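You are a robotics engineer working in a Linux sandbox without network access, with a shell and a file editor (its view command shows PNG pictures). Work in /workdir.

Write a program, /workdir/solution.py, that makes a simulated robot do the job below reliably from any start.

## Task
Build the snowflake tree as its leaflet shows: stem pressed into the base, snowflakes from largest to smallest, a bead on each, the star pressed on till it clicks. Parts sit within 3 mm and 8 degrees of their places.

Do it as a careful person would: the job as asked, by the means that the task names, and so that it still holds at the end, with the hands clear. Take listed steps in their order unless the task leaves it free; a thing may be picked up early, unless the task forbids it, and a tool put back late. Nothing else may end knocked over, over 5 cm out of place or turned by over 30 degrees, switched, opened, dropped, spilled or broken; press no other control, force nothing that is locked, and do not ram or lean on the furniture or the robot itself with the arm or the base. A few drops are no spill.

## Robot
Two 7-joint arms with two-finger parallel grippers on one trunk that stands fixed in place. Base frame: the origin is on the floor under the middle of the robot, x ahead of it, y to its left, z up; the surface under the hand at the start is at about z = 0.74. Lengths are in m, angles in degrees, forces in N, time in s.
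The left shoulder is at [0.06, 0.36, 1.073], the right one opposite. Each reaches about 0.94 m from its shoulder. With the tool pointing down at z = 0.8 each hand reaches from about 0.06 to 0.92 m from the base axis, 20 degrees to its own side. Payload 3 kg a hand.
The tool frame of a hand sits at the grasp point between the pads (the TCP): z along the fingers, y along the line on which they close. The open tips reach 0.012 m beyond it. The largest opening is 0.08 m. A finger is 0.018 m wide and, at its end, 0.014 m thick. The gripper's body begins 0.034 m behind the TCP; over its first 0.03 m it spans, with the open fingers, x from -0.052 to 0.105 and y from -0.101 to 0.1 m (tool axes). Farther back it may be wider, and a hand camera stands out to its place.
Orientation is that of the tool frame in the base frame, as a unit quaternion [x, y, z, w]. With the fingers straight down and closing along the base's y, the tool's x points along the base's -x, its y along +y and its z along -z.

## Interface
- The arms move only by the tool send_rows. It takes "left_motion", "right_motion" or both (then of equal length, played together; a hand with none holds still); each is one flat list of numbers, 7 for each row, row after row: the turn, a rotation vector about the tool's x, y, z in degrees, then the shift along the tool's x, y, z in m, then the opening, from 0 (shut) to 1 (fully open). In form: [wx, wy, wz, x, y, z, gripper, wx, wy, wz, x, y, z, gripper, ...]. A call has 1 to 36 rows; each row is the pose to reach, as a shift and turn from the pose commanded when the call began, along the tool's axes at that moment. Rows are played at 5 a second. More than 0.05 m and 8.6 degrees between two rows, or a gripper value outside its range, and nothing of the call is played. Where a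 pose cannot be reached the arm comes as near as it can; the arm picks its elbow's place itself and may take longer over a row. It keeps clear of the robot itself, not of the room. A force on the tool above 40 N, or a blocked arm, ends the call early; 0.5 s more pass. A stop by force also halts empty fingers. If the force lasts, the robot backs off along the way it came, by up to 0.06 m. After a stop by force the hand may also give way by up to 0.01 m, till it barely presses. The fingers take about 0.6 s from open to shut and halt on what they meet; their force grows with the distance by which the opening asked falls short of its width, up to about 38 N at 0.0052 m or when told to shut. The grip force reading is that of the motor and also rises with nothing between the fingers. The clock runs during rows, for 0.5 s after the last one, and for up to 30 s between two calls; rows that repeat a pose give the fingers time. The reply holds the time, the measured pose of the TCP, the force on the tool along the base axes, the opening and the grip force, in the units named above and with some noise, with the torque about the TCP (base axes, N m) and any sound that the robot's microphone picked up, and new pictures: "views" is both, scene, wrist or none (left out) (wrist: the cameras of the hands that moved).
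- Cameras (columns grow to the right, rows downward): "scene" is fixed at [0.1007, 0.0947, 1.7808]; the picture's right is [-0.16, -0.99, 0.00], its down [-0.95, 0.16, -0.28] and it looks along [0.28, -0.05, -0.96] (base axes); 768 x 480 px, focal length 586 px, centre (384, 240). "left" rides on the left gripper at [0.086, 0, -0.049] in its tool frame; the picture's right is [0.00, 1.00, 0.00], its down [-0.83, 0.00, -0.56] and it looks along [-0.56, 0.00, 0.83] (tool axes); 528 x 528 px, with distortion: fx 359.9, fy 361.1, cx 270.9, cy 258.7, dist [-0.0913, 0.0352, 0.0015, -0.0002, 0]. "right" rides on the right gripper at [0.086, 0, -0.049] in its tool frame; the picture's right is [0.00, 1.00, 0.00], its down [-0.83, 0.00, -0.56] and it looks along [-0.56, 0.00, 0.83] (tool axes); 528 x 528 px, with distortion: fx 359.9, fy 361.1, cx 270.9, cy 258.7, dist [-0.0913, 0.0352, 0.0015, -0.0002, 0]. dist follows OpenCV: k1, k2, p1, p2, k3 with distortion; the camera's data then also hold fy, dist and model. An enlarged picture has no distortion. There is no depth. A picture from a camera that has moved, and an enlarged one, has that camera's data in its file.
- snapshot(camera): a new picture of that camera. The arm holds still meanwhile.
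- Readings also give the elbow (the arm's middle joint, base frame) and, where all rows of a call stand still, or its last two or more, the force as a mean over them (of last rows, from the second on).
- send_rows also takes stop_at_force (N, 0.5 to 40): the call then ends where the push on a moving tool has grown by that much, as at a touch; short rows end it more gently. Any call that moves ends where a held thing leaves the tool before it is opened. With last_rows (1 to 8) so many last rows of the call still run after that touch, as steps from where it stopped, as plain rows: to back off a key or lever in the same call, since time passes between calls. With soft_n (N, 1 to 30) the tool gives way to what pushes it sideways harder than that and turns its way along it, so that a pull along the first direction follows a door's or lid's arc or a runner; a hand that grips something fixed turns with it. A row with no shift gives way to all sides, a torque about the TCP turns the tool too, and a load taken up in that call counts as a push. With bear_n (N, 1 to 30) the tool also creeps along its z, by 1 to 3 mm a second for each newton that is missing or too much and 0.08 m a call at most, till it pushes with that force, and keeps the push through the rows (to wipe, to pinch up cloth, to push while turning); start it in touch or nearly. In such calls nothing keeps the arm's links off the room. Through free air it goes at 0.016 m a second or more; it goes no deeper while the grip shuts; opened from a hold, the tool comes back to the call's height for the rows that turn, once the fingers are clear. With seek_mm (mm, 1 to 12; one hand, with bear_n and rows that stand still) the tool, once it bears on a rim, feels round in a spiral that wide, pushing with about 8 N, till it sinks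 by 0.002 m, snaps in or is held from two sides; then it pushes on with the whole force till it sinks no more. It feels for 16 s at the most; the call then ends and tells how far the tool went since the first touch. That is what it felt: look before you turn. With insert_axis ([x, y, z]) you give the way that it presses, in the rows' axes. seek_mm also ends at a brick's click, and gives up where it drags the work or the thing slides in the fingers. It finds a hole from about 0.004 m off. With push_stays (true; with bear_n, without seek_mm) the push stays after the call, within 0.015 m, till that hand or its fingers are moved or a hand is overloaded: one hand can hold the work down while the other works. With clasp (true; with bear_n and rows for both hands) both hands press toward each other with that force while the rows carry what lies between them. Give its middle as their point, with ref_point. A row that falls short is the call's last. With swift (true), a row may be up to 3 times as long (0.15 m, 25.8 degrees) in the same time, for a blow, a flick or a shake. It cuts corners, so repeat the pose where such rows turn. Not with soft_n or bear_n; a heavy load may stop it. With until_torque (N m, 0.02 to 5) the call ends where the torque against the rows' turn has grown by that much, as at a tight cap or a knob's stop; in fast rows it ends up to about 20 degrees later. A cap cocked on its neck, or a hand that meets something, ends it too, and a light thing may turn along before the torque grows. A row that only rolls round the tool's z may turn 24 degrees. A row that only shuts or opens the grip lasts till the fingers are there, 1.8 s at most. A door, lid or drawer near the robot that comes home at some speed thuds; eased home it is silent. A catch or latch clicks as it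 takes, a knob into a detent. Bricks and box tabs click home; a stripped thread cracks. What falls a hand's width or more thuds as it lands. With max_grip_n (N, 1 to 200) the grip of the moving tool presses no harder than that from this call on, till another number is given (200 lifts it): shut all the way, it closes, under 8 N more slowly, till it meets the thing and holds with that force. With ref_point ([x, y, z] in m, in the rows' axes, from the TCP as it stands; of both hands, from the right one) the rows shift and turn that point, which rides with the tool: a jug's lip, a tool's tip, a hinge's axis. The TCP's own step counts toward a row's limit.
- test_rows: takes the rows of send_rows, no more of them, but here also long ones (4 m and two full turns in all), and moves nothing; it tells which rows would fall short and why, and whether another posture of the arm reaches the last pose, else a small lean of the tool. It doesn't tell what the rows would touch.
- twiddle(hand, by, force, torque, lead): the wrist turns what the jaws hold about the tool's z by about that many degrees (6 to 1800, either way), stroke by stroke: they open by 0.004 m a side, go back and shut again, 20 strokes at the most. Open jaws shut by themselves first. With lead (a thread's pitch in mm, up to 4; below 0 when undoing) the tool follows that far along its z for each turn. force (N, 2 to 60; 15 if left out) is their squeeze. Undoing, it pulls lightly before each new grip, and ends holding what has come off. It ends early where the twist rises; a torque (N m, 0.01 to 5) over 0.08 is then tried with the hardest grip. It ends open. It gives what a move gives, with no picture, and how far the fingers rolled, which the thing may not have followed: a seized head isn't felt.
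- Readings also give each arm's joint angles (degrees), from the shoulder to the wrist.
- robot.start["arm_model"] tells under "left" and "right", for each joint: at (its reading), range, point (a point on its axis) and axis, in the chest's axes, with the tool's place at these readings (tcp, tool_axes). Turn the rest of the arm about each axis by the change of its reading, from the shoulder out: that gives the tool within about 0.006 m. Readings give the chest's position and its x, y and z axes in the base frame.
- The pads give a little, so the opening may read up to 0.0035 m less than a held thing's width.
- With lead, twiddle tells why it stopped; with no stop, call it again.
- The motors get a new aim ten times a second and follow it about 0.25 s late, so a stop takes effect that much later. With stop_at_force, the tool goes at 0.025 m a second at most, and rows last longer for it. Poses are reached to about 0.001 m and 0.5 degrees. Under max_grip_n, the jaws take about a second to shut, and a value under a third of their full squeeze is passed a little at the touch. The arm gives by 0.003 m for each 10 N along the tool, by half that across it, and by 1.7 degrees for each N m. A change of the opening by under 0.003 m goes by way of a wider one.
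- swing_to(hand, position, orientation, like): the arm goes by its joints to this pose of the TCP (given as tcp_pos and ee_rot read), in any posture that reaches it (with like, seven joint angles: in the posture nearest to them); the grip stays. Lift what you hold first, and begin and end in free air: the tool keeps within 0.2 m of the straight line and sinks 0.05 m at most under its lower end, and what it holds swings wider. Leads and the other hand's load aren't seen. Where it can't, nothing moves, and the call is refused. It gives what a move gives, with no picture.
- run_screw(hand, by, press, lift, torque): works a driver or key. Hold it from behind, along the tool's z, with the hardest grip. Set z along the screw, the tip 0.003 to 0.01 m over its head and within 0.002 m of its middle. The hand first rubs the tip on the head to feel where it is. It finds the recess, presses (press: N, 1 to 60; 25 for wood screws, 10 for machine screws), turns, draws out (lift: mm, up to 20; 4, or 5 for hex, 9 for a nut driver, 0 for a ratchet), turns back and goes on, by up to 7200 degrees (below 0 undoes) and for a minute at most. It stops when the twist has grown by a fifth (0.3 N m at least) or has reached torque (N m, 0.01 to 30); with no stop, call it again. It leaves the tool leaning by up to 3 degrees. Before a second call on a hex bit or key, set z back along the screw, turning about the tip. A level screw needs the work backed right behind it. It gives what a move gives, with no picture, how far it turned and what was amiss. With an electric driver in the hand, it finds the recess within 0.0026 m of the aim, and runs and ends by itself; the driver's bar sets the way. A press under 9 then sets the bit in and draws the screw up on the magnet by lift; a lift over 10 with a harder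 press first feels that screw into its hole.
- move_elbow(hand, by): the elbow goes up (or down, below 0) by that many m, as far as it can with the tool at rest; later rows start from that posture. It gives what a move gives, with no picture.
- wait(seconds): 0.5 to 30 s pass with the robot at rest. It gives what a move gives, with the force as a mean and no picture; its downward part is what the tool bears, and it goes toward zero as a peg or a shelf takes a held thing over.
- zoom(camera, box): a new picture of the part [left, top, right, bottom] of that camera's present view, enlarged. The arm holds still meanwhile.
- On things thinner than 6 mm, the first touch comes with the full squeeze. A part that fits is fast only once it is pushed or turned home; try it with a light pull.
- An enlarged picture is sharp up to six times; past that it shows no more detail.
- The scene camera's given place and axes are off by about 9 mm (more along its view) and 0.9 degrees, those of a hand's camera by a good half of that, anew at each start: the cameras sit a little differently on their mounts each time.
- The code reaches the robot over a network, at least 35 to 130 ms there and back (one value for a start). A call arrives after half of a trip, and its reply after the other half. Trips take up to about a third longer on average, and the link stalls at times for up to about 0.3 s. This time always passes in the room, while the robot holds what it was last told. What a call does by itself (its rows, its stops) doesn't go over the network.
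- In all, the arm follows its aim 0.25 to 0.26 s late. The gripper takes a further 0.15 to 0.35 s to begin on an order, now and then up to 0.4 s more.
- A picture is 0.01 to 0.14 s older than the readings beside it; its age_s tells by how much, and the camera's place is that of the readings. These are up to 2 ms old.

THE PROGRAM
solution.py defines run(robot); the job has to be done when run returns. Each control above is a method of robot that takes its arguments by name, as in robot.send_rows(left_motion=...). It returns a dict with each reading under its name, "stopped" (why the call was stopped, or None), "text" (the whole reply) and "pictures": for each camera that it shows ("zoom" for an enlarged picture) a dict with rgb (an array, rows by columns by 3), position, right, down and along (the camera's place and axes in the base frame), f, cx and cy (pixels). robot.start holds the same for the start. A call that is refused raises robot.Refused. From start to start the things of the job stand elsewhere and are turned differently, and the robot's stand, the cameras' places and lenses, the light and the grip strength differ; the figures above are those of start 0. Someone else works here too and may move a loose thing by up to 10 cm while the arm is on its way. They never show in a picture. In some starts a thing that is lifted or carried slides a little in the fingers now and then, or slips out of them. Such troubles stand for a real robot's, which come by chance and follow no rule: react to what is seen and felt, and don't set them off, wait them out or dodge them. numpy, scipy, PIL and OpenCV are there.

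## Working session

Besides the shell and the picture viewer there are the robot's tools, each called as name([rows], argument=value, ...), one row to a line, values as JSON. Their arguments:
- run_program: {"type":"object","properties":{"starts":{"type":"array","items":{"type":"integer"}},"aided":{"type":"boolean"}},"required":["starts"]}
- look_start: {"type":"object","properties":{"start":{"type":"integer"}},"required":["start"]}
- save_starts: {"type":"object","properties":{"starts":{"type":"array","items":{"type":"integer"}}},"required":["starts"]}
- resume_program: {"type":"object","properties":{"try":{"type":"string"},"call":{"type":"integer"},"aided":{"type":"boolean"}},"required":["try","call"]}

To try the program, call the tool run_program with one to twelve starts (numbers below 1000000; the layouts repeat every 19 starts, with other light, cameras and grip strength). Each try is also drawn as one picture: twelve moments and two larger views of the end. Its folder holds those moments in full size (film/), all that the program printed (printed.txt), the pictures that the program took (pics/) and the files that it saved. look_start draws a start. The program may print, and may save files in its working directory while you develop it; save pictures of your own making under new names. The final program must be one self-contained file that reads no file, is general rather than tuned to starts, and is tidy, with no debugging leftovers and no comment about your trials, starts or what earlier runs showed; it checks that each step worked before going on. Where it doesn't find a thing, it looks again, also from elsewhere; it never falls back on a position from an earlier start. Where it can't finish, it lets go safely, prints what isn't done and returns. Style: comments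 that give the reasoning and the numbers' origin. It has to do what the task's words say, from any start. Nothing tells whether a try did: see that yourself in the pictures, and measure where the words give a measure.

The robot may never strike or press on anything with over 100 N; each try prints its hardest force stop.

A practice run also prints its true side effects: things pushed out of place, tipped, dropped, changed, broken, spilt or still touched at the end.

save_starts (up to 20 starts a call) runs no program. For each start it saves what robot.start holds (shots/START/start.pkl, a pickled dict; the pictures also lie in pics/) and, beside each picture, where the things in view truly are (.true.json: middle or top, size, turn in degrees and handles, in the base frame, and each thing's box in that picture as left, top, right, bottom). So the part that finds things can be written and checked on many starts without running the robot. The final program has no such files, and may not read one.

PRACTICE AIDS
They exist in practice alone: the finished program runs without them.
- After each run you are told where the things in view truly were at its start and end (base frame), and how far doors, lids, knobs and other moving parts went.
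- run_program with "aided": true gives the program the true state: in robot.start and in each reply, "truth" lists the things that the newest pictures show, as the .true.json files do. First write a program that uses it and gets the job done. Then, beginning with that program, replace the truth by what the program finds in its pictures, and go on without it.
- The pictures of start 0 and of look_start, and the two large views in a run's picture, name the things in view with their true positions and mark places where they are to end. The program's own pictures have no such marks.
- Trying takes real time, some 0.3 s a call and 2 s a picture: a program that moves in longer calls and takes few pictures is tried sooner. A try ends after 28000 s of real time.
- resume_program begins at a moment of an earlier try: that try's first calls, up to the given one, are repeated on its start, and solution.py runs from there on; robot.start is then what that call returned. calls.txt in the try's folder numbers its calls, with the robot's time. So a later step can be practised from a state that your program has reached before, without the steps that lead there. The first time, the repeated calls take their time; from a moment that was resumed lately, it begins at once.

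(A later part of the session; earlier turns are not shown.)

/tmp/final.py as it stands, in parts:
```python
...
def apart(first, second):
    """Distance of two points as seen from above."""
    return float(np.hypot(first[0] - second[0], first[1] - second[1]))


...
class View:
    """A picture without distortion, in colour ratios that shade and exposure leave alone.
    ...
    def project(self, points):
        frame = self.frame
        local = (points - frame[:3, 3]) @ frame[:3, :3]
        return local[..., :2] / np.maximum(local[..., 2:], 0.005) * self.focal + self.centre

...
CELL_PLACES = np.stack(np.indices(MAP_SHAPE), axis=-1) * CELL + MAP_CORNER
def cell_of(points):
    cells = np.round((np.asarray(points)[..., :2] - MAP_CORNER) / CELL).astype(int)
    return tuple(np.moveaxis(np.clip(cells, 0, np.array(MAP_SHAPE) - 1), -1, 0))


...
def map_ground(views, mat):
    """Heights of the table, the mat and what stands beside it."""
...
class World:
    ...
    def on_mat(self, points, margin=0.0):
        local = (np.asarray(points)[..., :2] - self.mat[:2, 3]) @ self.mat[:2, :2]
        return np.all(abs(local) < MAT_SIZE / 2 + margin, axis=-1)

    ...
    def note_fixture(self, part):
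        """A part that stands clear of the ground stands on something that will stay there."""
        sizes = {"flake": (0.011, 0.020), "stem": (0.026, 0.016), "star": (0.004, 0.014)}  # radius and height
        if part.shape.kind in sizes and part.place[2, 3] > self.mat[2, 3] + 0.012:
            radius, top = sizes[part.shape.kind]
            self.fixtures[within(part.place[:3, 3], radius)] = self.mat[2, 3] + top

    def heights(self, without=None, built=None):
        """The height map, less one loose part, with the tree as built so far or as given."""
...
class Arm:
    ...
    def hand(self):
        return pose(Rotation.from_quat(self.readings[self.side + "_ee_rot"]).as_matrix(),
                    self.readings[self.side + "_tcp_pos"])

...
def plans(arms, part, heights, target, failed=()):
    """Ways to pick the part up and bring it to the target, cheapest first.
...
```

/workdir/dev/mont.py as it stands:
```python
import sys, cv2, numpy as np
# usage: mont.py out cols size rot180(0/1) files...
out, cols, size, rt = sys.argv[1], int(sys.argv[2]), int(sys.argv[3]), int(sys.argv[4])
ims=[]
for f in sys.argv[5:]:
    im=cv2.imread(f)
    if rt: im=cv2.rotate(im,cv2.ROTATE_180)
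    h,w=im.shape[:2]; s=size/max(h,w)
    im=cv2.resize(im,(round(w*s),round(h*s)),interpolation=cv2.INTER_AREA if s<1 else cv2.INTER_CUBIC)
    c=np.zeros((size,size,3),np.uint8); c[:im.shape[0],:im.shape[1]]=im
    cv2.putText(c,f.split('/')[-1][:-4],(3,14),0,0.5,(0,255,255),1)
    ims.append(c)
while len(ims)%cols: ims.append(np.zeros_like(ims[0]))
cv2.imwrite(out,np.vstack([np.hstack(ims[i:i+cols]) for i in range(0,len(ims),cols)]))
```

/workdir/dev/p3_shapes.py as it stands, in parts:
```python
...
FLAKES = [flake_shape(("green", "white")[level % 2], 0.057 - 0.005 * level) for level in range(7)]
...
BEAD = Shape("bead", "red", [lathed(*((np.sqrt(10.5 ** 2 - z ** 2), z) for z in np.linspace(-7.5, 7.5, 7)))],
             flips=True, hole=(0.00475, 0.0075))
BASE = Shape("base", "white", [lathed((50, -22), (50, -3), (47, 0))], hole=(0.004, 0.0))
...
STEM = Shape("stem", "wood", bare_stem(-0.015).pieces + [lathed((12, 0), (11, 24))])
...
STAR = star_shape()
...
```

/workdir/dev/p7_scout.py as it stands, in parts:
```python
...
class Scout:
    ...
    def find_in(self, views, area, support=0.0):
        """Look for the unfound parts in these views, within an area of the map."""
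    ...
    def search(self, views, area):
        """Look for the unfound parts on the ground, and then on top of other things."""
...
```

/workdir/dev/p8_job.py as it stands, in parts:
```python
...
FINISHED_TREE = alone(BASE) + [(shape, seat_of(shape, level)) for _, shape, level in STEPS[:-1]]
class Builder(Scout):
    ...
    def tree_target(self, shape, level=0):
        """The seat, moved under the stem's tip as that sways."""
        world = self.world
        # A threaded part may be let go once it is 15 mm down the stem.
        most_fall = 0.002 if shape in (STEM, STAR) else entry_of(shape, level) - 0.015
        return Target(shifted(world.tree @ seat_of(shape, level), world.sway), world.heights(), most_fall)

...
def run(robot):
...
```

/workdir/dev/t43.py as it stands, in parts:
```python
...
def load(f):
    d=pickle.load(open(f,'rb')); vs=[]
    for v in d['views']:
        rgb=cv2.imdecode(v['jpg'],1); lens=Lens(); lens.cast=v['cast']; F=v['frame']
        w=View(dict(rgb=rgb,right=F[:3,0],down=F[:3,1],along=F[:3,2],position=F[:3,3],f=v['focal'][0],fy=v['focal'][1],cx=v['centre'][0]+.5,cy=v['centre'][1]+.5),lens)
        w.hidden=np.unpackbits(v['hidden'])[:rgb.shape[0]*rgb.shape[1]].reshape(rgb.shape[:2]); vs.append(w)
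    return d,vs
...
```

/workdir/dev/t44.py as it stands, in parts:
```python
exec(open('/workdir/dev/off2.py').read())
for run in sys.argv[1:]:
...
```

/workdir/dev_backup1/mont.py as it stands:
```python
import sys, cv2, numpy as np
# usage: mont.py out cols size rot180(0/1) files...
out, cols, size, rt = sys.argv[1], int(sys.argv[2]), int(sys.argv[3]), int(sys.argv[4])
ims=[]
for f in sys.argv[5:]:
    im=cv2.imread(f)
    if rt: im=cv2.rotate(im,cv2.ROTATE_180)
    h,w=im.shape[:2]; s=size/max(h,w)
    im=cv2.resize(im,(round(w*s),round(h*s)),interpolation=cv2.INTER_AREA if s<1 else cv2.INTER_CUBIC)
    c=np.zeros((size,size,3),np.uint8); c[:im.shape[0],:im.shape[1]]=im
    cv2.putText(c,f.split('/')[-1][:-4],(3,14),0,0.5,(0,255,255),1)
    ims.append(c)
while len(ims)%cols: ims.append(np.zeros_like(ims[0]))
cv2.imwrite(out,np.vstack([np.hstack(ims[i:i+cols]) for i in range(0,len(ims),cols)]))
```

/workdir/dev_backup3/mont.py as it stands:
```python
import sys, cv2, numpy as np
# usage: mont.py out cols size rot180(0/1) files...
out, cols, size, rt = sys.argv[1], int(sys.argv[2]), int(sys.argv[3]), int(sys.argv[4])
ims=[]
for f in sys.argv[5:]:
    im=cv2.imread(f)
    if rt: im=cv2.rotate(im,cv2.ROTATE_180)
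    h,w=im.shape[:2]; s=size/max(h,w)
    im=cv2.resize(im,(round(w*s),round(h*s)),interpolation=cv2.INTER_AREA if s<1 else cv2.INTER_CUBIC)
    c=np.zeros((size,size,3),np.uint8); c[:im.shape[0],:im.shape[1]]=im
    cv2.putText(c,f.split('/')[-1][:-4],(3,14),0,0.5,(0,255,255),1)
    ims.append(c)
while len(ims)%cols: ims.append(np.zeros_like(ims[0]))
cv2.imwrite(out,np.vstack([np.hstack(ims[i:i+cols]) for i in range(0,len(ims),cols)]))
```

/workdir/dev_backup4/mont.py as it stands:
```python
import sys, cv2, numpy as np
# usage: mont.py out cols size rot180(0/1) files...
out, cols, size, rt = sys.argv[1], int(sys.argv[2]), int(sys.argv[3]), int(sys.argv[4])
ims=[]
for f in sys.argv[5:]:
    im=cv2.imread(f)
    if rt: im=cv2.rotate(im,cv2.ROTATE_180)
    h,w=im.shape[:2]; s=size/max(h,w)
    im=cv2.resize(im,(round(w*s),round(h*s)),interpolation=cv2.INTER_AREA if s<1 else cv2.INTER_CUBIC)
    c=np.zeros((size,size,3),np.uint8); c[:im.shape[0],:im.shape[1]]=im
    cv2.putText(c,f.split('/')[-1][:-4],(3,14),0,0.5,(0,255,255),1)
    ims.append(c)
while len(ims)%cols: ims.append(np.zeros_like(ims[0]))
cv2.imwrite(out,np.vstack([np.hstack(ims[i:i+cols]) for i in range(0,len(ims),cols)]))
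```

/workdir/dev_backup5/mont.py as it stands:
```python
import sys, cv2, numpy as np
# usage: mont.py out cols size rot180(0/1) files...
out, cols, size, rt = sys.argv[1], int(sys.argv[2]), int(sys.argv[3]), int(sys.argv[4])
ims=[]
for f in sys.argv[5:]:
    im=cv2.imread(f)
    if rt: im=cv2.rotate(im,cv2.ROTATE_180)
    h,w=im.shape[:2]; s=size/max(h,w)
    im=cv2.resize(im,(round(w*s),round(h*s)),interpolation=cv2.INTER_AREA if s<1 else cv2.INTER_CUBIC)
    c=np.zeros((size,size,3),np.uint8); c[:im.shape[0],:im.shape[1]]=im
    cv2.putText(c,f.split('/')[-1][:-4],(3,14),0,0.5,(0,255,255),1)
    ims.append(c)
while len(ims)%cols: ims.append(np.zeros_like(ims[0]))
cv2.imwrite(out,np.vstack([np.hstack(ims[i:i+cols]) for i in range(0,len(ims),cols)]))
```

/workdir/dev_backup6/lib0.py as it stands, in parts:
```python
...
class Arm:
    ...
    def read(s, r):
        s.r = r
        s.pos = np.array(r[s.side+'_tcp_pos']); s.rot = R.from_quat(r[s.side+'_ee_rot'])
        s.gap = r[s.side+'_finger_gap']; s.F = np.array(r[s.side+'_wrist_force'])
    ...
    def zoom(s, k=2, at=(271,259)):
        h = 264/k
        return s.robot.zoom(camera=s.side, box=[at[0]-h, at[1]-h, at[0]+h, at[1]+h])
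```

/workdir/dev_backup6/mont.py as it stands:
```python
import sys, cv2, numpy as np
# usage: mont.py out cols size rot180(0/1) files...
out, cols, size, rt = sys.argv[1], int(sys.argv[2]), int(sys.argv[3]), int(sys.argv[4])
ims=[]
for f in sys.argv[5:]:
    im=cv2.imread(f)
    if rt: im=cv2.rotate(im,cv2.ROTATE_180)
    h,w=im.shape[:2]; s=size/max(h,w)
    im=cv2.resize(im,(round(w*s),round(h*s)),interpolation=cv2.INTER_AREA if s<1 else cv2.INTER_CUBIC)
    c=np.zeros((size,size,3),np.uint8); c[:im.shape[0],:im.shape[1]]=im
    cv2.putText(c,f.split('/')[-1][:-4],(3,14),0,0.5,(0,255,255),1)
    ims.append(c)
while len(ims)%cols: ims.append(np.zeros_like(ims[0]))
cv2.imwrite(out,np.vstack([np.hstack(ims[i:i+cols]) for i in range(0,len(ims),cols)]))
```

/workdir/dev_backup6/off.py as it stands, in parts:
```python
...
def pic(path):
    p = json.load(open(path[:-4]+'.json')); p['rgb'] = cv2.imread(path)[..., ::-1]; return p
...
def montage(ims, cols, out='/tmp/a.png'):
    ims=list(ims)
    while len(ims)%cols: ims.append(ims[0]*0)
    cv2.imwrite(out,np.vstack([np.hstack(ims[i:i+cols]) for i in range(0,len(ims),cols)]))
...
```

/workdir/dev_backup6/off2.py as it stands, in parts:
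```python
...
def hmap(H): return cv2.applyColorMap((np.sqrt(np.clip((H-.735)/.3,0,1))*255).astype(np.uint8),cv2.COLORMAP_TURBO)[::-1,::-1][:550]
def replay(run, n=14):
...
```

```bash
cd /workdir; python - <<'E'
import glob,re,subprocess
out=[]
for s in (211,214,216):
    fs=sorted(glob.glob(f'runs/027_start{s}/pics/*.png'),key=lambda f:int(re.search(r'/(\d+)_',f)[1]))
    full=[('zoom' not in f) for f in fs]
    for i in range(22,len(fs)-4):
        if not full[i] and all(full[i+1:i+4]): out+= [fs[i],fs[i+2]]; print(s,fs[i]); break
subprocess.run(['python','dev/mont.py','/tmp/m.png','6','260','0',*out])
E
```

```text
211 runs/027_start211/pics/574_zoom.png
214 runs/027_start214/pics/566_zoom.png
216 runs/027_start216/pics/512_zoom.png
```

View /tmp/m.png

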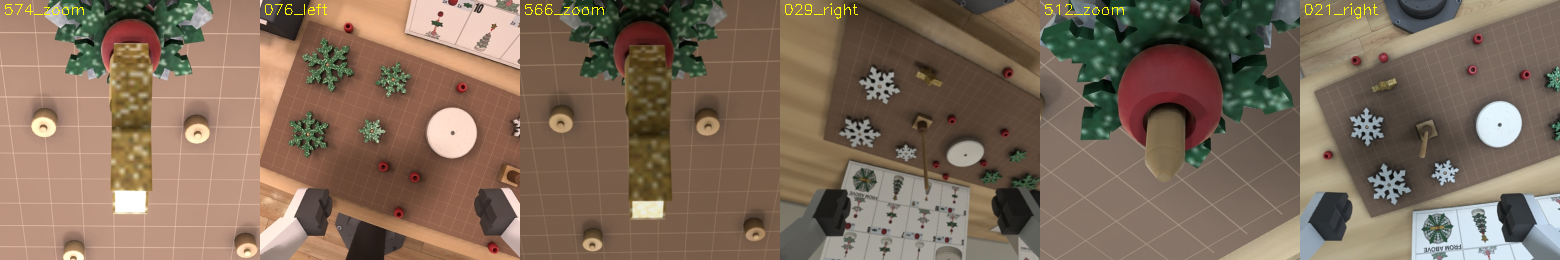

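```bash
cd /workdir; python - <<'E'
import glob,re,subprocess
out=[]
for s in (211,214,216):
    fs=sorted(glob.glob(f'runs/027_start{s}/pics/*.png'),key=lambda f:int(re.search(r'pics/(\d+)_',f)[1]))
    full=[('zoom' not in f) for f in fs]
    for i in range(len(fs)-4):
        if not full[i] and all(full[i+1:i+4]): out+= [fs[i],fs[i+2]]; print(s,fs[i]); break
subprocess.run(['python','dev/mont.py','/tmp/m.png','6','260','0',*out])
E
```

```text
211 runs/027_start211/pics/112_zoom.png
214 runs/027_start214/pics/112_zoom.png
216 runs/027_start216/pics/113_zoom.png
```

View /tmp/m.png

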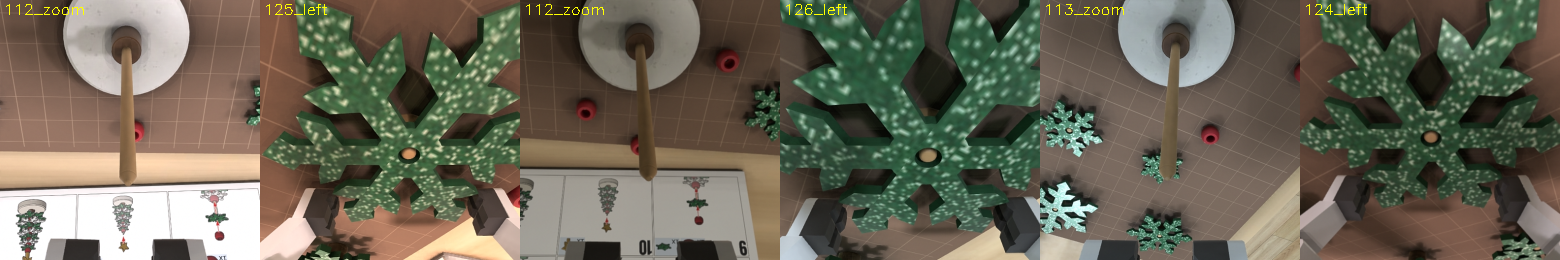

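```bash
cd /workdir; cat > /tmp/miss.py <<'E'
import glob,re,subprocess,json,sys
out=[]
for run in sys.argv[1:]:
    fs=sorted(glob.glob(f'runs/{run}/pics/*.png'),key=lambda f:int(re.search(r'pics/(\d+)_',f)[1]))
    J=[json.load(open(f[:-4]+'.json')) for f in fs]; z=[j['position'][2] for j in J]
    high=[('zoom' not in f and h>.95) for f,h in zip(fs,z)]
    for i in range(len(fs)-4):
        if 'zoom' in fs[i] and z[i]<.9 and all(high[i+1:i+4]): out+= [fs[i],fs[i+2]]; print(fs[i],J[i]['position']); break
subprocess.run(['python','dev/mont.py','/tmp/m.png','6','260','0',*out])
E
python /tmp/miss.py 027_start211 027_start214 027_start216
```

```text
runs/027_start211/pics/327_zoom.png [0.5353, 0.0098, 0.8556]
runs/027_start214/pics/325_zoom.png [0.4025, -0.1316, 0.8544]
runs/027_start216/pics/471_zoom.png [0.6281, -0.511, 0.8431]
```

View /tmp/m.png

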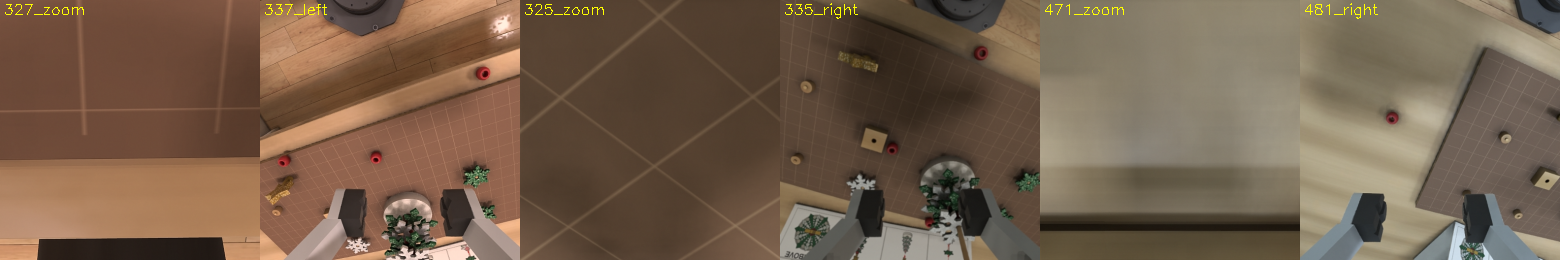

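run_program(starts=[333,335,336,337,338,339])

```text
start 333: the program ran to its end; ended at 852 s after 507 calls; force stops 0; side effects: none; picture: runs/028_start333/film.png
truly, at the start (base frame, m): huge green snowflake middle [0.635, 0.3, 0.766], turned -90.0 degrees; red wooden bead middle [0.405, 0.017, 0.759], turned -120.0 degrees; large white snowflake middle [0.64, -0.255, 0.766], turned -67.0 degrees; red wooden bead middle [0.413, 0.098, 0.759], turned -135.0 degrees; large green snowflake middle [0.49, 0.29, 0.766], turned -44.0 degrees; red wooden bead middle [0.368, -0.151, 0.747], turned 100.0 degrees; medium white snowflake middle [0.5, -0.25, 0.766], turned -21.0 degrees; red wooden bead middle [0.349, -0.083, 0.747], turned -166.0 degrees; medium green snowflake middle [0.65, 0.165, 0.766], turned 2.0 degrees; red wooden bead middle [0.664, 0.099, 0.759], turned 172.0 degrees; small white snowflake middle [0.655, -0.125, 0.766], turned 25.0 degrees; red wooden bead middle [0.362, 0.107, 0.747], turned -177.0 degrees; small green snowflake middle [0.54, 0.17, 0.766], turned 48.0 degrees; red wooden bead middle [0.368, -0.246, 0.747], turned 72.0 degrees; tree stem middle [0.55, -0.13, 0.845], turned -90.0 degrees; gold star topper middle [0.435, -0.175, 0.783], turned -90.0 degrees
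truly, at the end (base frame, m): huge green snowflake middle [0.591, 0.02, 0.8], turned -90.0 degrees; red wooden bead middle [0.59, 0.02, 0.828], turned -114.0 degrees; large white snowflake middle [0.59, 0.02, 0.819], turned -60.0 degrees; red wooden bead middle [0.589, 0.02, 0.847], turned -134.0 degrees; large green snowflake middle [0.59, 0.021, 0.838], turned -30.0 degrees; red wooden bead middle [0.59, 0.021, 0.904], turned 94.0 degrees; medium white snowflake middle [0.59, 0.021, 0.856], turned 0.0 degrees; red wooden bead middle [0.59, 0.02, 0.885], turned -169.0 degrees; medium green snowflake middle [0.59, 0.021, 0.875], turned -30.0 degrees; red wooden bead middle [0.59, 0.02, 0.809], turned 172.0 degrees; small white snowflake middle [0.59, 0.021, 0.894], turned 0.0 degrees; red wooden bead middle [0.589, 0.02, 0.866], turned -176.0 degrees; small green snowflake middle [0.589, 0.02, 0.913], turned 30.0 degrees; red wooden bead middle [0.589, 0.021, 0.923], turned 75.0 degrees; tree stem middle [0.59, 0.02, 0.852], turned -78.0 degrees; gold star topper middle [0.589, 0.021, 0.963], turned -89.0 degrees
The tree is built.

start 335: the program ran to its end; ended at 1113 s after 638 calls; force stops 9, the hardest at 52 N; side effects: none; picture: runs/028_start335/film.png
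truly, at the start (base frame, m): huge green snowflake middle [0.635, 0.35, 0.766], turned -90.0 degrees; red wooden bead middle [0.752, 0.347, 0.747], turned -31.0 degrees; large white snowflake middle [0.64, -0.205, 0.766], turned -67.0 degrees; red wooden bead middle [0.63, 0.449, 0.747], turned -157.0 degrees; large green snowflake middle [0.49, 0.34, 0.766], turned -44.0 degrees; red wooden bead middle [0.713, 0.185, 0.759], turned 8.0 degrees; medium white snowflake middle [0.5, -0.2, 0.766], turned -21.0 degrees; red wooden bead middle [0.497, -0.081, 0.759], turned -101.0 degrees; medium green snowflake middle [0.65, 0.215, 0.766], turned 2.0 degrees; red wooden bead middle [0.357, -0.051, 0.747], turned -157.0 degrees; small white snowflake middle [0.655, -0.075, 0.766], turned 25.0 degrees; red wooden bead middle [0.405, 0.197, 0.759], turned -135.0 degrees; small green snowflake middle [0.54, 0.22, 0.766], turned 48.0 degrees; red wooden bead middle [0.372, 0.139, 0.747], turned 6.0 degrees; tree stem middle [0.55, -0.08, 0.845], turned -90.0 degrees; gold star topper middle [0.435, -0.125, 0.783], turned -90.0 degrees
truly, at the end (base frame, m): huge green snowflake middle [0.589, 0.071, 0.8], turned -89.0 degrees; red wooden bead middle [0.59, 0.071, 0.903], turned -31.0 degrees; large white snowflake middle [0.59, 0.071, 0.819], turned -60.0 degrees; red wooden bead middle [0.63, 0.449, 0.747], turned -157.0 degrees; large green snowflake middle [0.589, 0.07, 0.838], turned -30.0 degrees; medium white snowflake middle [0.59, 0.071, 0.856], turned 0.0 degrees; red wooden bead middle [0.59, 0.071, 0.828], turned -106.0 degrees; medium green snowflake middle [0.589, 0.071, 0.875], turned -30.0 degrees; red wooden bead middle [0.59, 0.071, 0.885], turned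 -161.0 degrees; small white snowflake middle [0.589, 0.071, 0.894], turned 0.0 degrees; small green snowflake middle [0.589, 0.071, 0.913], turned 30.0 degrees; red wooden bead middle [0.59, 0.071, 0.866], turned 8.0 degrees; tree stem middle [0.59, 0.071, 0.852], turned -90.0 degrees; gold star topper middle [0.435, -0.125, 0.783], turned -90.0 degrees; address label middle [0.676, 0.51, 0.815], turned -90.0 degrees; red mailer right inner wall middle [0.51, 0.572, 0.741], turned to 0.0 degrees (shut 90.0, open 0.0)
truly, parts that move: red mailer right inner wall turns from 90 (shut) to 0 (open) degrees: 0 at the start, 0 to 0 on the way, 0 at the end
bead: the left hand did not get to where it was sent (stopped in row 4 (left hand): the force on the tool passed its limit at 52 N (the readings are from after the stop); the commanded pose is now the measured one)
bead: the left hand did not get to where it was sent (stopped in row 4 (left hand): the force on the tool passed its limit at 46 N (the readings are from after the stop); the commanded pose is now the measured one)
bead: the left hand did not get to where it was sent (stopped in row 4 (left hand): the force on the tool passed its limit at 44 N (the readings are from after the stop); the commanded pose is now the measured one)
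bead: the left hand did not get to where it was sent (stopped in row 4 (left hand): the force on the tool passed its limit at 40 N (the readings are from after the stop); the commanded pose is now the measured one)
bead: the left hand did not get to where it was sent (stopped in row 4 (left hand): the force on the tool passed its limit at 40 N (the readings are from after the stop); the commanded pose is now the measured one)
bead: it is not where it was seen
bead: the left hand did not get to where it was sent (stopped in row 4 (left hand): the force on the tool passed its limit at 40 N (the readings are from after the stop); the commanded pose is now the measured one)
bead: the left hand did not get to where it was sent (stopped in row 4 (left hand): the force on the tool passed its limit at 40 N (the readings are from after the stop); the commanded pose is now the measured one)
bead: the left hand did not get to where it was sent (stopped in row 4 (left hand): the force on the tool passed its limit at 40 N (the readings are from after the stop); the commanded pose is now the measured one)
bead: the left hand did not get to where it was sent (stopped in row 4 (left hand): the force on the tool passed its limit at 40 N (the readings are from after the stop); the commanded pose is now the measured one)
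Stopped, because bead 7 would not go on. Not done: bead 7, star.

start 336: the program ran to its end; ended at 874 s after 516 calls; force stops 0; side effects: none; picture: runs/028_start336/film.png
truly, at the start (base frame, m): huge green snowflake middle [0.635, 0.15, 0.766], turned -90.0 degrees; red wooden bead middle [0.398, 0.066, 0.759], turned -34.0 degrees; large white snowflake middle [0.64, -0.405, 0.766], turned -67.0 degrees; red wooden bead middle [0.391, 0.138, 0.759], turned 109.0 degrees; large green snowflake middle [0.49, 0.14, 0.766], turned -44.0 degrees; red wooden bead middle [0.349, -0.174, 0.747], turned 119.0 degrees; medium white snowflake middle [0.5, -0.4, 0.766], turned -21.0 degrees; red wooden bead middle [0.631, -0.049, 0.759], turned -66.0 degrees; medium green snowflake middle [0.65, 0.015, 0.766], turned 2.0 degrees; red wooden bead middle [0.43, -0.256, 0.759], turned 74.0 degrees; small white snowflake middle [0.655, -0.275, 0.766], turned 25.0 degrees; red wooden bead middle [0.586, -0.224, 0.759], turned 25.0 degrees; small green snowflake middle [0.54, 0.02, 0.766], turned 48.0 degrees; red wooden bead middle [0.361, -0.093, 0.747], turned -34.0 degrees; tree stem middle [0.55, -0.28, 0.845], turned -90.0 degrees; gold star topper middle [0.435, -0.325, 0.783], turned -90.0 degrees
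truly, at the end (base frame, m): huge green snowflake middle [0.59, -0.129, 0.8], turned -90.0 degrees; red wooden bead middle [0.59, -0.129, 0.904], turned -35.0 degrees; large white snowflake middle [0.59, -0.129, 0.819], turned -60.0 degrees; red wooden bead middle [0.59, -0.13, 0.923], turned 106.0 degrees; large green snowflake middle [0.59, -0.129, 0.838], turned -29.0 degrees; red wooden bead middle [0.59, -0.129, 0.885], turned 118.0 degrees; medium white snowflake middle [0.59, -0.13, 0.856], turned 0.0 degrees; red wooden bead middle [0.59, -0.13, 0.809], turned -66.0 degrees; medium green snowflake middle [0.59, -0.13, 0.875], turned -30.0 degrees; red wooden bead middle [0.59, -0.129, 0.847], turned 72.0 degrees; small white snowflake middle [0.59, -0.129, 0.894], turned 0.0 degrees; red wooden bead middle [0.59, -0.129, 0.828], turned 50.0 degrees; small green snowflake middle [0.59, -0.129, 0.913], turned 30.0 degrees; red wooden bead middle [0.59, -0.129, 0.866], turned -28.0 degrees; tree stem middle [0.59, -0.129, 0.852], turned -84.0 degrees; gold star topper middle [0.59, -0.13, 0.963], turned -92.0 degrees
truly, parts that move: red mailer right outer wall turns from 90 (shut) to 0 (open) degrees: -0 at the start, -0 to -0 on the way, -0 at the end
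The tree is built.

start 337: the program ran to its end; ended at 888 s after 522 calls; force stops 0; side effects: none; picture: runs/028_start337/film.png
truly, at the start (base frame, m): huge green snowflake middle [0.585, 0.25, 0.766], turned -90.0 degrees; red wooden bead middle [0.467, -0.102, 0.759], turned 88.0 degrees; large white snowflake middle [0.59, -0.305, 0.766], turned -67.0 degrees; red wooden bead middle [0.353, -0.033, 0.759], turned -97.0 degrees; large green snowflake middle [0.44, 0.24, 0.766], turned -44.0 degrees; red wooden bead middle [0.453, -0.217, 0.759], turned -137.0 degrees; medium white snowflake middle [0.45, -0.3, 0.766], turned -21.0 degrees; red wooden bead middle [0.639, -0.053, 0.759], turned -19.0 degrees; medium green snowflake middle [0.6, 0.115, 0.766], turned 2.0 degrees; red wooden bead middle [0.348, 0.168, 0.759], turned 155.0 degrees; small white snowflake middle [0.605, -0.175, 0.766], turned 25.0 degrees; red wooden bead middle [0.324, 0.068, 0.747], turned 123.0 degrees; small green snowflake middle [0.49, 0.12, 0.766], turned 48.0 degrees; red wooden bead middle [0.542, 0.045, 0.759], turned 9.0 degrees; tree stem middle [0.5, -0.18, 0.845], turned -90.0 degrees; gold star topper middle [0.385, -0.225, 0.783], turned -90.0 degrees
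truly, at the end (base frame, m): huge green snowflake middle [0.541, -0.029, 0.8], turned -92.0 degrees; red wooden bead middle [0.541, -0.03, 0.828], turned 88.0 degrees; large white snowflake middle [0.54, -0.03, 0.819], turned -60.0 degrees; red wooden bead middle [0.54, -0.03, 0.866], turned -99.0 degrees; large green snowflake middle [0.54, -0.029, 0.838], turned -30.0 degrees; red wooden bead middle [0.539, -0.029, 0.885], turned -140.0 degrees; medium white snowflake middle [0.54, -0.029, 0.856], turned -1.0 degrees; red wooden bead middle [0.539, -0.029, 0.847], turned -22.0 degrees; medium green snowflake middle [0.539, -0.029, 0.875], turned -30.0 degrees; red wooden bead middle [0.539, -0.03, 0.922], turned 152.0 degrees; small white snowflake middle [0.539, -0.03, 0.894], turned 0.0 degrees; red wooden bead middle [0.54, -0.029, 0.903], turned 122.0 degrees; small green snowflake middle [0.54, -0.03, 0.913], turned 30.0 degrees; red wooden bead middle [0.54, -0.029, 0.809], turned -22.0 degrees; tree stem middle [0.54, -0.03, 0.852], turned -84.0 degrees; gold star topper middle [0.539, -0.03, 0.963], turned -89.0 degrees
The tree is built.

start 338: the program ran to its end; ended at 926 s after 541 calls; force stops 0; side effects: none; picture: runs/028_start338/film.png
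truly, at the start (base frame, m): huge green snowflake middle [0.535, 0.3, 0.766], turned -90.0 degrees; red wooden bead middle [0.267, 0.255, 0.747], turned 102.0 degrees; large white snowflake middle [0.54, -0.255, 0.766], turned -67.0 degrees; red wooden bead middle [0.448, 0.094, 0.759], turned -179.0 degrees; large green snowflake middle [0.39, 0.29, 0.766], turned -44.0 degrees; red wooden bead middle [0.394, 0.391, 0.747], turned 64.0 degrees; medium white snowflake middle [0.4, -0.25, 0.766], turned -21.0 degrees; red wooden bead middle [0.388, -0.065, 0.759], turned 166.0 degrees; medium green snowflake middle [0.55, 0.165, 0.766], turned 2.0 degrees; red wooden bead middle [0.304, -0.251, 0.759], turned -54.0 degrees; small white snowflake middle [0.555, -0.125, 0.766], turned 25.0 degrees; red wooden bead middle [0.577, 0.093, 0.759], turned 97.0 degrees; small green snowflake middle [0.44, 0.17, 0.766], turned 48.0 degrees; red wooden bead middle [0.304, -0.103, 0.759], turned -66.0 degrees; tree stem middle [0.45, -0.13, 0.845], turned -90.0 degrees; gold star topper middle [0.335, -0.175, 0.783], turned -90.0 degrees
truly, at the end (base frame, m): huge green snowflake middle [0.489, 0.021, 0.8], turned -90.0 degrees; red wooden bead middle [0.489, 0.02, 0.885], turned 100.0 degrees; large white snowflake middle [0.489, 0.021, 0.819], turned -60.0 degrees; red wooden bead middle [0.49, 0.021, 0.809], turned -176.0 degrees; large green snowflake middle [0.489, 0.02, 0.838], turned -30.0 degrees; red wooden bead middle [0.489, 0.019, 0.922], turned 59.0 degrees; medium white snowflake middle [0.489, 0.02, 0.856], turned 0.0 degrees; red wooden bead middle [0.489, 0.02, 0.847], turned 170.0 degrees; medium green snowflake middle [0.489, 0.02, 0.875], turned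 30.0 degrees; red wooden bead middle [0.49, 0.019, 0.903], turned -56.0 degrees; small white snowflake middle [0.489, 0.02, 0.894], turned -2.0 degrees; red wooden bead middle [0.489, 0.02, 0.828], turned 103.0 degrees; small green snowflake middle [0.489, 0.02, 0.913], turned 30.0 degrees; red wooden bead middle [0.489, 0.02, 0.866], turned -68.0 degrees; tree stem middle [0.489, 0.02, 0.852], turned -87.0 degrees; gold star topper middle [0.489, 0.019, 0.963], turned -90.0 degrees
The tree is built.

start 339: the program ran to its end; ended at 1046 s after 611 calls; force stops 0; side effects: none; picture: runs/028_start339/film.png
truly, at the start (base frame, m): huge green snowflake middle [0.735, 0.2, 0.766], turned -90.0 degrees; red wooden bead middle [0.779, -0.055, 0.759], turned -172.0 degrees; large white snowflake middle [0.74, -0.355, 0.766], turned -67.0 degrees; red wooden bead middle [0.494, 0.063, 0.759], turned 12.0 degrees; large green snowflake middle [0.59, 0.19, 0.766], turned -44.0 degrees; red wooden bead middle [0.679, 0.296, 0.747], turned 110.0 degrees; medium white snowflake middle [0.6, -0.35, 0.766], turned -21.0 degrees; red wooden bead middle [0.558, 0.004, 0.759], turned 66.0 degrees; medium green snowflake middle [0.75, 0.065, 0.766], turned 2.0 degrees; red wooden bead middle [0.688, -0.205, 0.759], turned 111.0 degrees; small white snowflake middle [0.755, -0.225, 0.766], turned 25.0 degrees; red wooden bead middle [0.615, -0.041, 0.759], turned -84.0 degrees; small green snowflake middle [0.64, 0.07, 0.766], turned 48.0 degrees; red wooden bead middle [0.574, 0.06, 0.759], turned 52.0 degrees; tree stem middle [0.65, -0.23, 0.845], turned -90.0 degrees; gold star topper middle [0.535, -0.275, 0.783], turned -90.0 degrees
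truly, at the end (base frame, m): huge green snowflake middle [0.691, -0.08, 0.8], turned -87.0 degrees; red wooden bead middle [0.691, -0.079, 0.828], turned -169.0 degrees; large white snowflake middle [0.69, -0.08, 0.819], turned -59.0 degrees; red wooden bead middle [0.691, -0.079, 0.904], turned 8.0 degrees; large green snowflake middle [0.691, -0.08, 0.838], turned -89.0 degrees; red wooden bead middle [0.691, -0.08, 0.923], turned 48.0 degrees; medium white snowflake middle [0.69, -0.079, 0.856], turned 0.0 degrees; red wooden bead middle [0.69, -0.081, 0.847], turned 62.0 degrees; medium green snowflake middle [0.69, -0.08, 0.875], turned -30.0 degrees; red wooden bead middle [0.691, -0.079, 0.885], turned 123.0 degrees; small white snowflake middle [0.69, -0.08, 0.894], turned 0.0 degrees; red wooden bead middle [0.69, -0.08, 0.809], turned -82.0 degrees; small green snowflake middle [0.691, -0.08, 0.913], turned 30.0 degrees; red wooden bead middle [0.691, -0.08, 0.866], turned 45.0 degrees; tree stem middle [0.69, -0.08, 0.852], turned -86.0 degrees; gold star topper middle [0.691, -0.079, 0.963], turned -92.0 degrees
bead: it is not where it was seen
The tree is built.
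```

```bash
cd /workdir; grep -n -i "limit\|force" runs/028_start335/calls.txt | head -12 | cut -c1-220; cat > dev/t46.py <<'E'
exec(open('/workdir/dev/off2.py').read())
run=sys.argv[1]
B,views,T=replay(run); W=B.world; print()
W.ground=map_ground(views,W.mat)
cv2.imwrite('/tmp/h.png',hmap(W.ground))
print([(t['name'],t['centre'],t['size']) for t in T if 'label' in t['name']])
E
python dev/t46.py 028_start335; ls runs/028_start335/pics/*.png | head -18 | tr '\n' ' '
```

```text
mat [0.55   0.0694 0.7511] -0.06 q 0.89 
[]
runs/028_start335/pics/000_left.png runs/028_start335/pics/000_right.png runs/028_start335/pics/000_scene.png runs/028_start335/pics/005_left.png runs/028_start335/pics/015_right.png runs/028_start335/pics/021_right.png runs/028_start335/pics/027_right.png runs/028_start335/pics/031_right.png runs/028_start335/pics/035_right.png runs/028_start335/pics/040_right.png runs/028_start335/pics/044_right.png runs/028_start335/pics/054_left.png runs/028_start335/pics/059_left.png runs/028_start335/pics/065_left.png runs/028_start335/pics/068_left.png runs/028_start335/pics/073_left.png runs/028_start335/pics/077_left.png runs/028_start335/pics/088_zoom.png 
```

View /workdir/runs/028_start335/film.png

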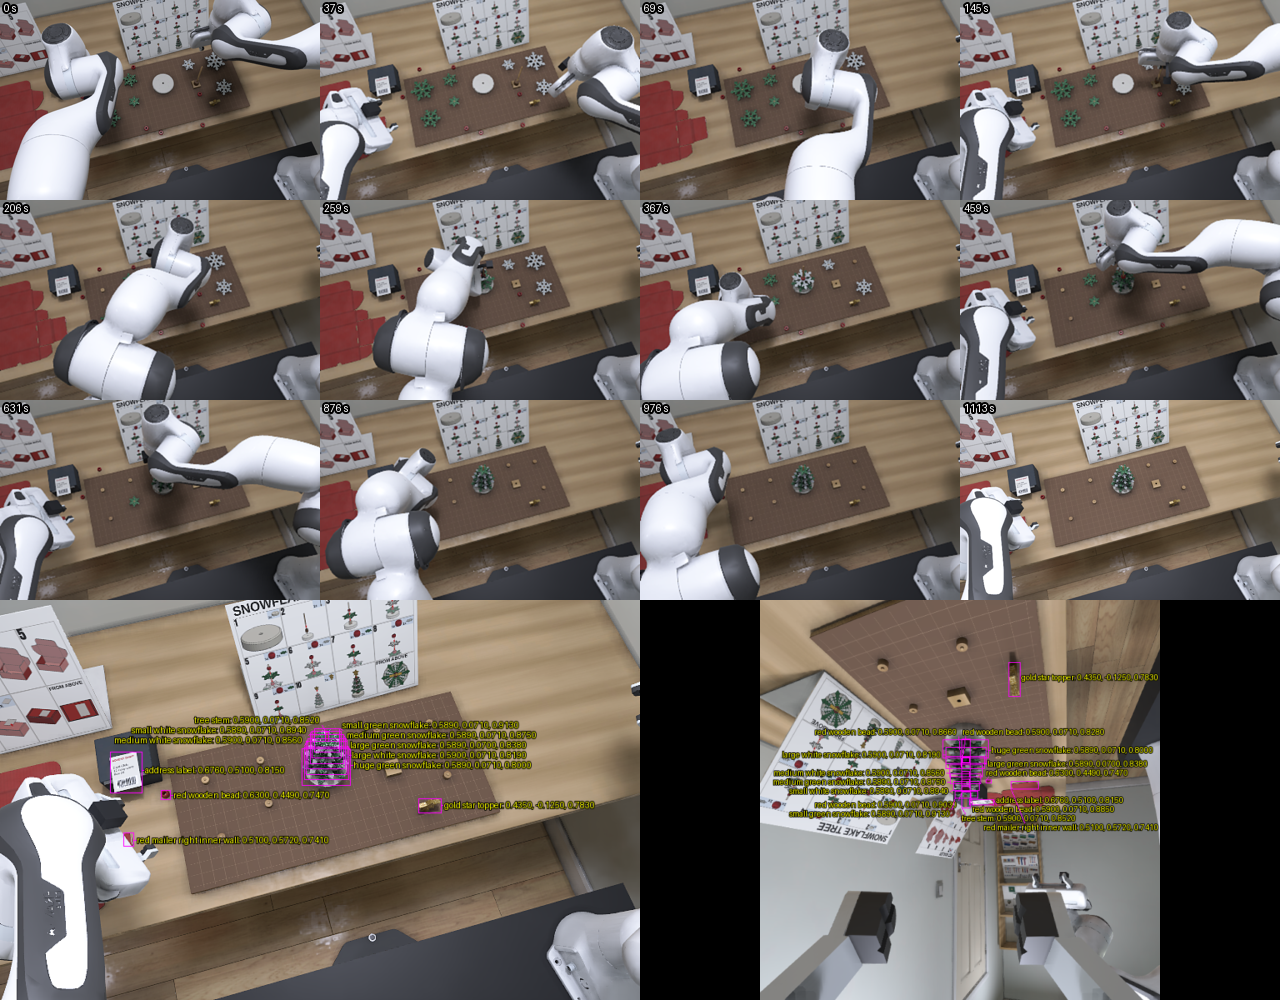

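View /tmp/h.png

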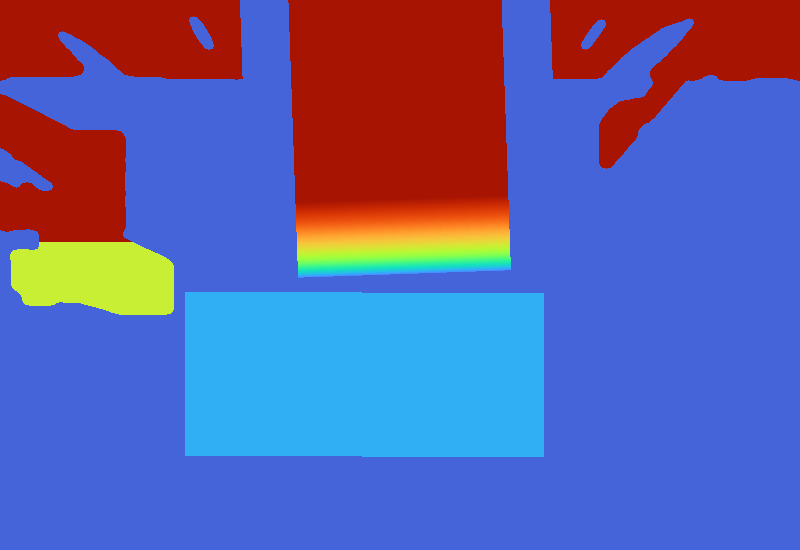

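```bash
cd /workdir; wc -l runs/028_start335/calls.txt; sed -n 470,505p runs/028_start335/calls.txt | cut -c1-260; python - <<'E'
import glob,re,json
fs=sorted(glob.glob('runs/028_start335/pics/*.png'),key=lambda f:int(re.search(r'pics/(\d+)_',f)[1]))
for f in fs[-50:]:
    j=json.load(open(f[:-4]+'.json'))
    if j['position'][2]<.95: print(f,j['position'],j['along'])
E
```

```text
638 runs/028_start335/calls.txt
470 782.4 s send_rows
471 782.5 s snapshot
472 792.5 s test_rows
473 795.9 s send_rows
474 797.2 s send_rows
475 798.7 s send_rows
476 800.3 s send_rows
477 800.4 s test_rows
478 805.3 s send_rows
479 807.2 s send_rows
480 807.3 s snapshot
481 807.4 s test_rows
482 811.0 s send_rows
483 811.9 s send_rows
484 812.0 s snapshot
485 812.1 s test_rows
486 815.8 s send_rows
487 815.8 s snapshot
488 816.0 s test_rows
489 819.7 s send_rows
490 820.7 s send_rows
491 820.7 s snapshot
492 832.0 s test_rows
493 837.0 s send_rows
494 841.5 s send_rows
495 842.6 s send_rows
496 843.8 s send_rows
497 845.2 s send_rows
498 846.7 s send_rows
499 846.8 s test_rows
500 848.3 s move_elbow
501 851.1 s send_rows
502 851.2 s snapshot
503 851.3 s test_rows
504 854.8 s send_rows
505 854.9 s snapshot
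runs/028_start335/pics/455_zoom.png [0.4937, 0.261, 0.86] [0.413, -0.3784, -0.8284]
runs/028_start335/pics/460_zoom.png [0.4933, 0.2613, 0.8194] [0.4158, -0.3816, -0.8255]
runs/028_start335/pics/585_zoom.png [0.6482, 0.514, 0.8687] [-0.0773, -0.2847, -0.9555]
```

```bash
cd /workdir; cat >> dev/t46.py <<'E'
B.unfound=([("base", BASE), ("stem", STEM), ("star", STAR)] + [("bead", BEAD)] * 7+ [(f"flake {l + 1}", f) for l, f in enumerate(FLAKES)])
B.find_in(views, W.on_mat(CELL_PLACES,0.15)); print(B.unfound)
for p in W.loose: W.note_fixture(p)
bead=min(W.loose,key=lambda p:apart(p.place[:3,3],(.63,.449))); print(bead.place[:3,3])
W.loose=[p for p in W.loose if p is bead or p.shape is STAR]; W.built=FINISHED_TREE[:-1]
for p in plans(B.arms,bead,W.heights(bead),B.tree_target(BEAD,6))[:6]: print(p.arm.side,hs(p.hand),p.hand[:3,2].round(2),round(p.cost,1))
E
python dev/t46.py 028_start335; grep -h -A12 '"address label"' shots/*/pics/*.true.json | tr -d ' \n' | cut -c1-400; python - <<'E'
import subprocess
subprocess.run('python dev/mont.py /tmp/m.png 3 500 0'.split()+['runs/028_start335/pics/%s_left.png'%n for n in ('005','054','073')]+sorted(__import__('glob').glob('runs/028_start335/pics/5[45]?_left.png'))[:3])
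E
```

```text
mat [0.55   0.0694 0.7511] -0.06 q 0.89 
[]
[]
[0.6311 0.4476 0.7466]
left [0.632 0.45  0.756] h75 t17 [ 0.08  0.28 -0.96] 9.9
left [0.631 0.447 0.757] h75 t17 [ 0.08  0.28 -0.96] 14.1
left [0.631 0.447 0.756] h75 t12 [ 0.05  0.2  -0.98] 14.3
left [0.631 0.446 0.757] h75 t30 [ 0.13  0.48 -0.87] 14.5
left [0.631 0.447 0.756] h-105 t12 [ 0.05  0.2  -0.98] 19.3
left [0.631 0.447 0.757] h-105 t17 [ 0.08  0.28 -0.96] 20.9
```

View /tmp/m.png

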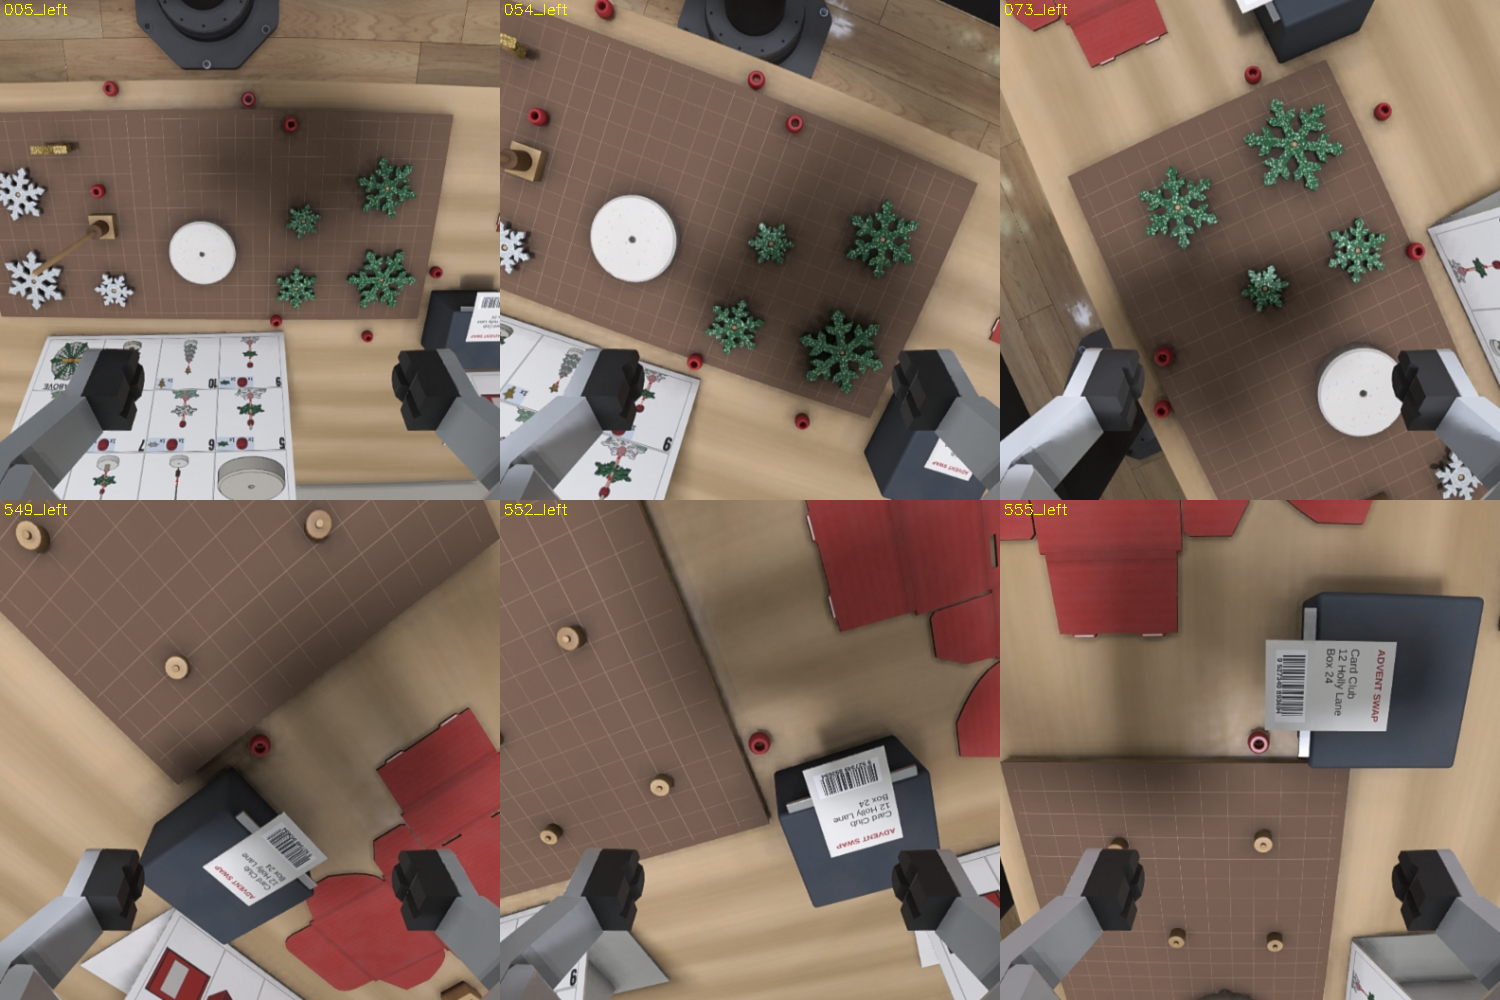

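```bash
cd /workdir; cat > dev/t47.py <<'E'
exec(open('/workdir/dev/off2.py').read())
B,views,T=replay('028_start335'); print(); W=B.world; W.ground=map_ground(views,W.mat)
V=[View(pic(f'runs/028_start335/pics/{n}_left.png'),B.arms[0].lens) for n in (549,552,555)]
ims=[]
for v in V:
    im=v.rgb[...,::-1].copy()
    for x in np.arange(.62,.83,.02):
        for y in np.arange(.44,.59,.02):
            if W.ground[cell_of([x,y])]>.8 :
                p=v.project(np.array([x,y,.83])); cv2.circle(im,(int(p[0]),int(p[1])),1,(0,255,255),-1)
    ims.append(im)
ims.append(cv2.imread('runs/028_start335/pics/585_zoom.png'))
montage(ims,2,'/tmp/m.png')
pickle.dump([(v.frame,v.focal,v.centre) for v in V],open('/tmp/v.pkl','wb'))
E
python dev/t47.py; cat > solution.py <<'E'
def run(robot):
    print(robot.start["text"][:1500])
    robot.snapshot(camera="scene")
    robot.zoom(camera="scene", box=[0, 100, 300, 340])
    robot.snapshot(camera="left")
E
```

```text
mat [0.55   0.0694 0.7511] -0.06 q 0.89 
```

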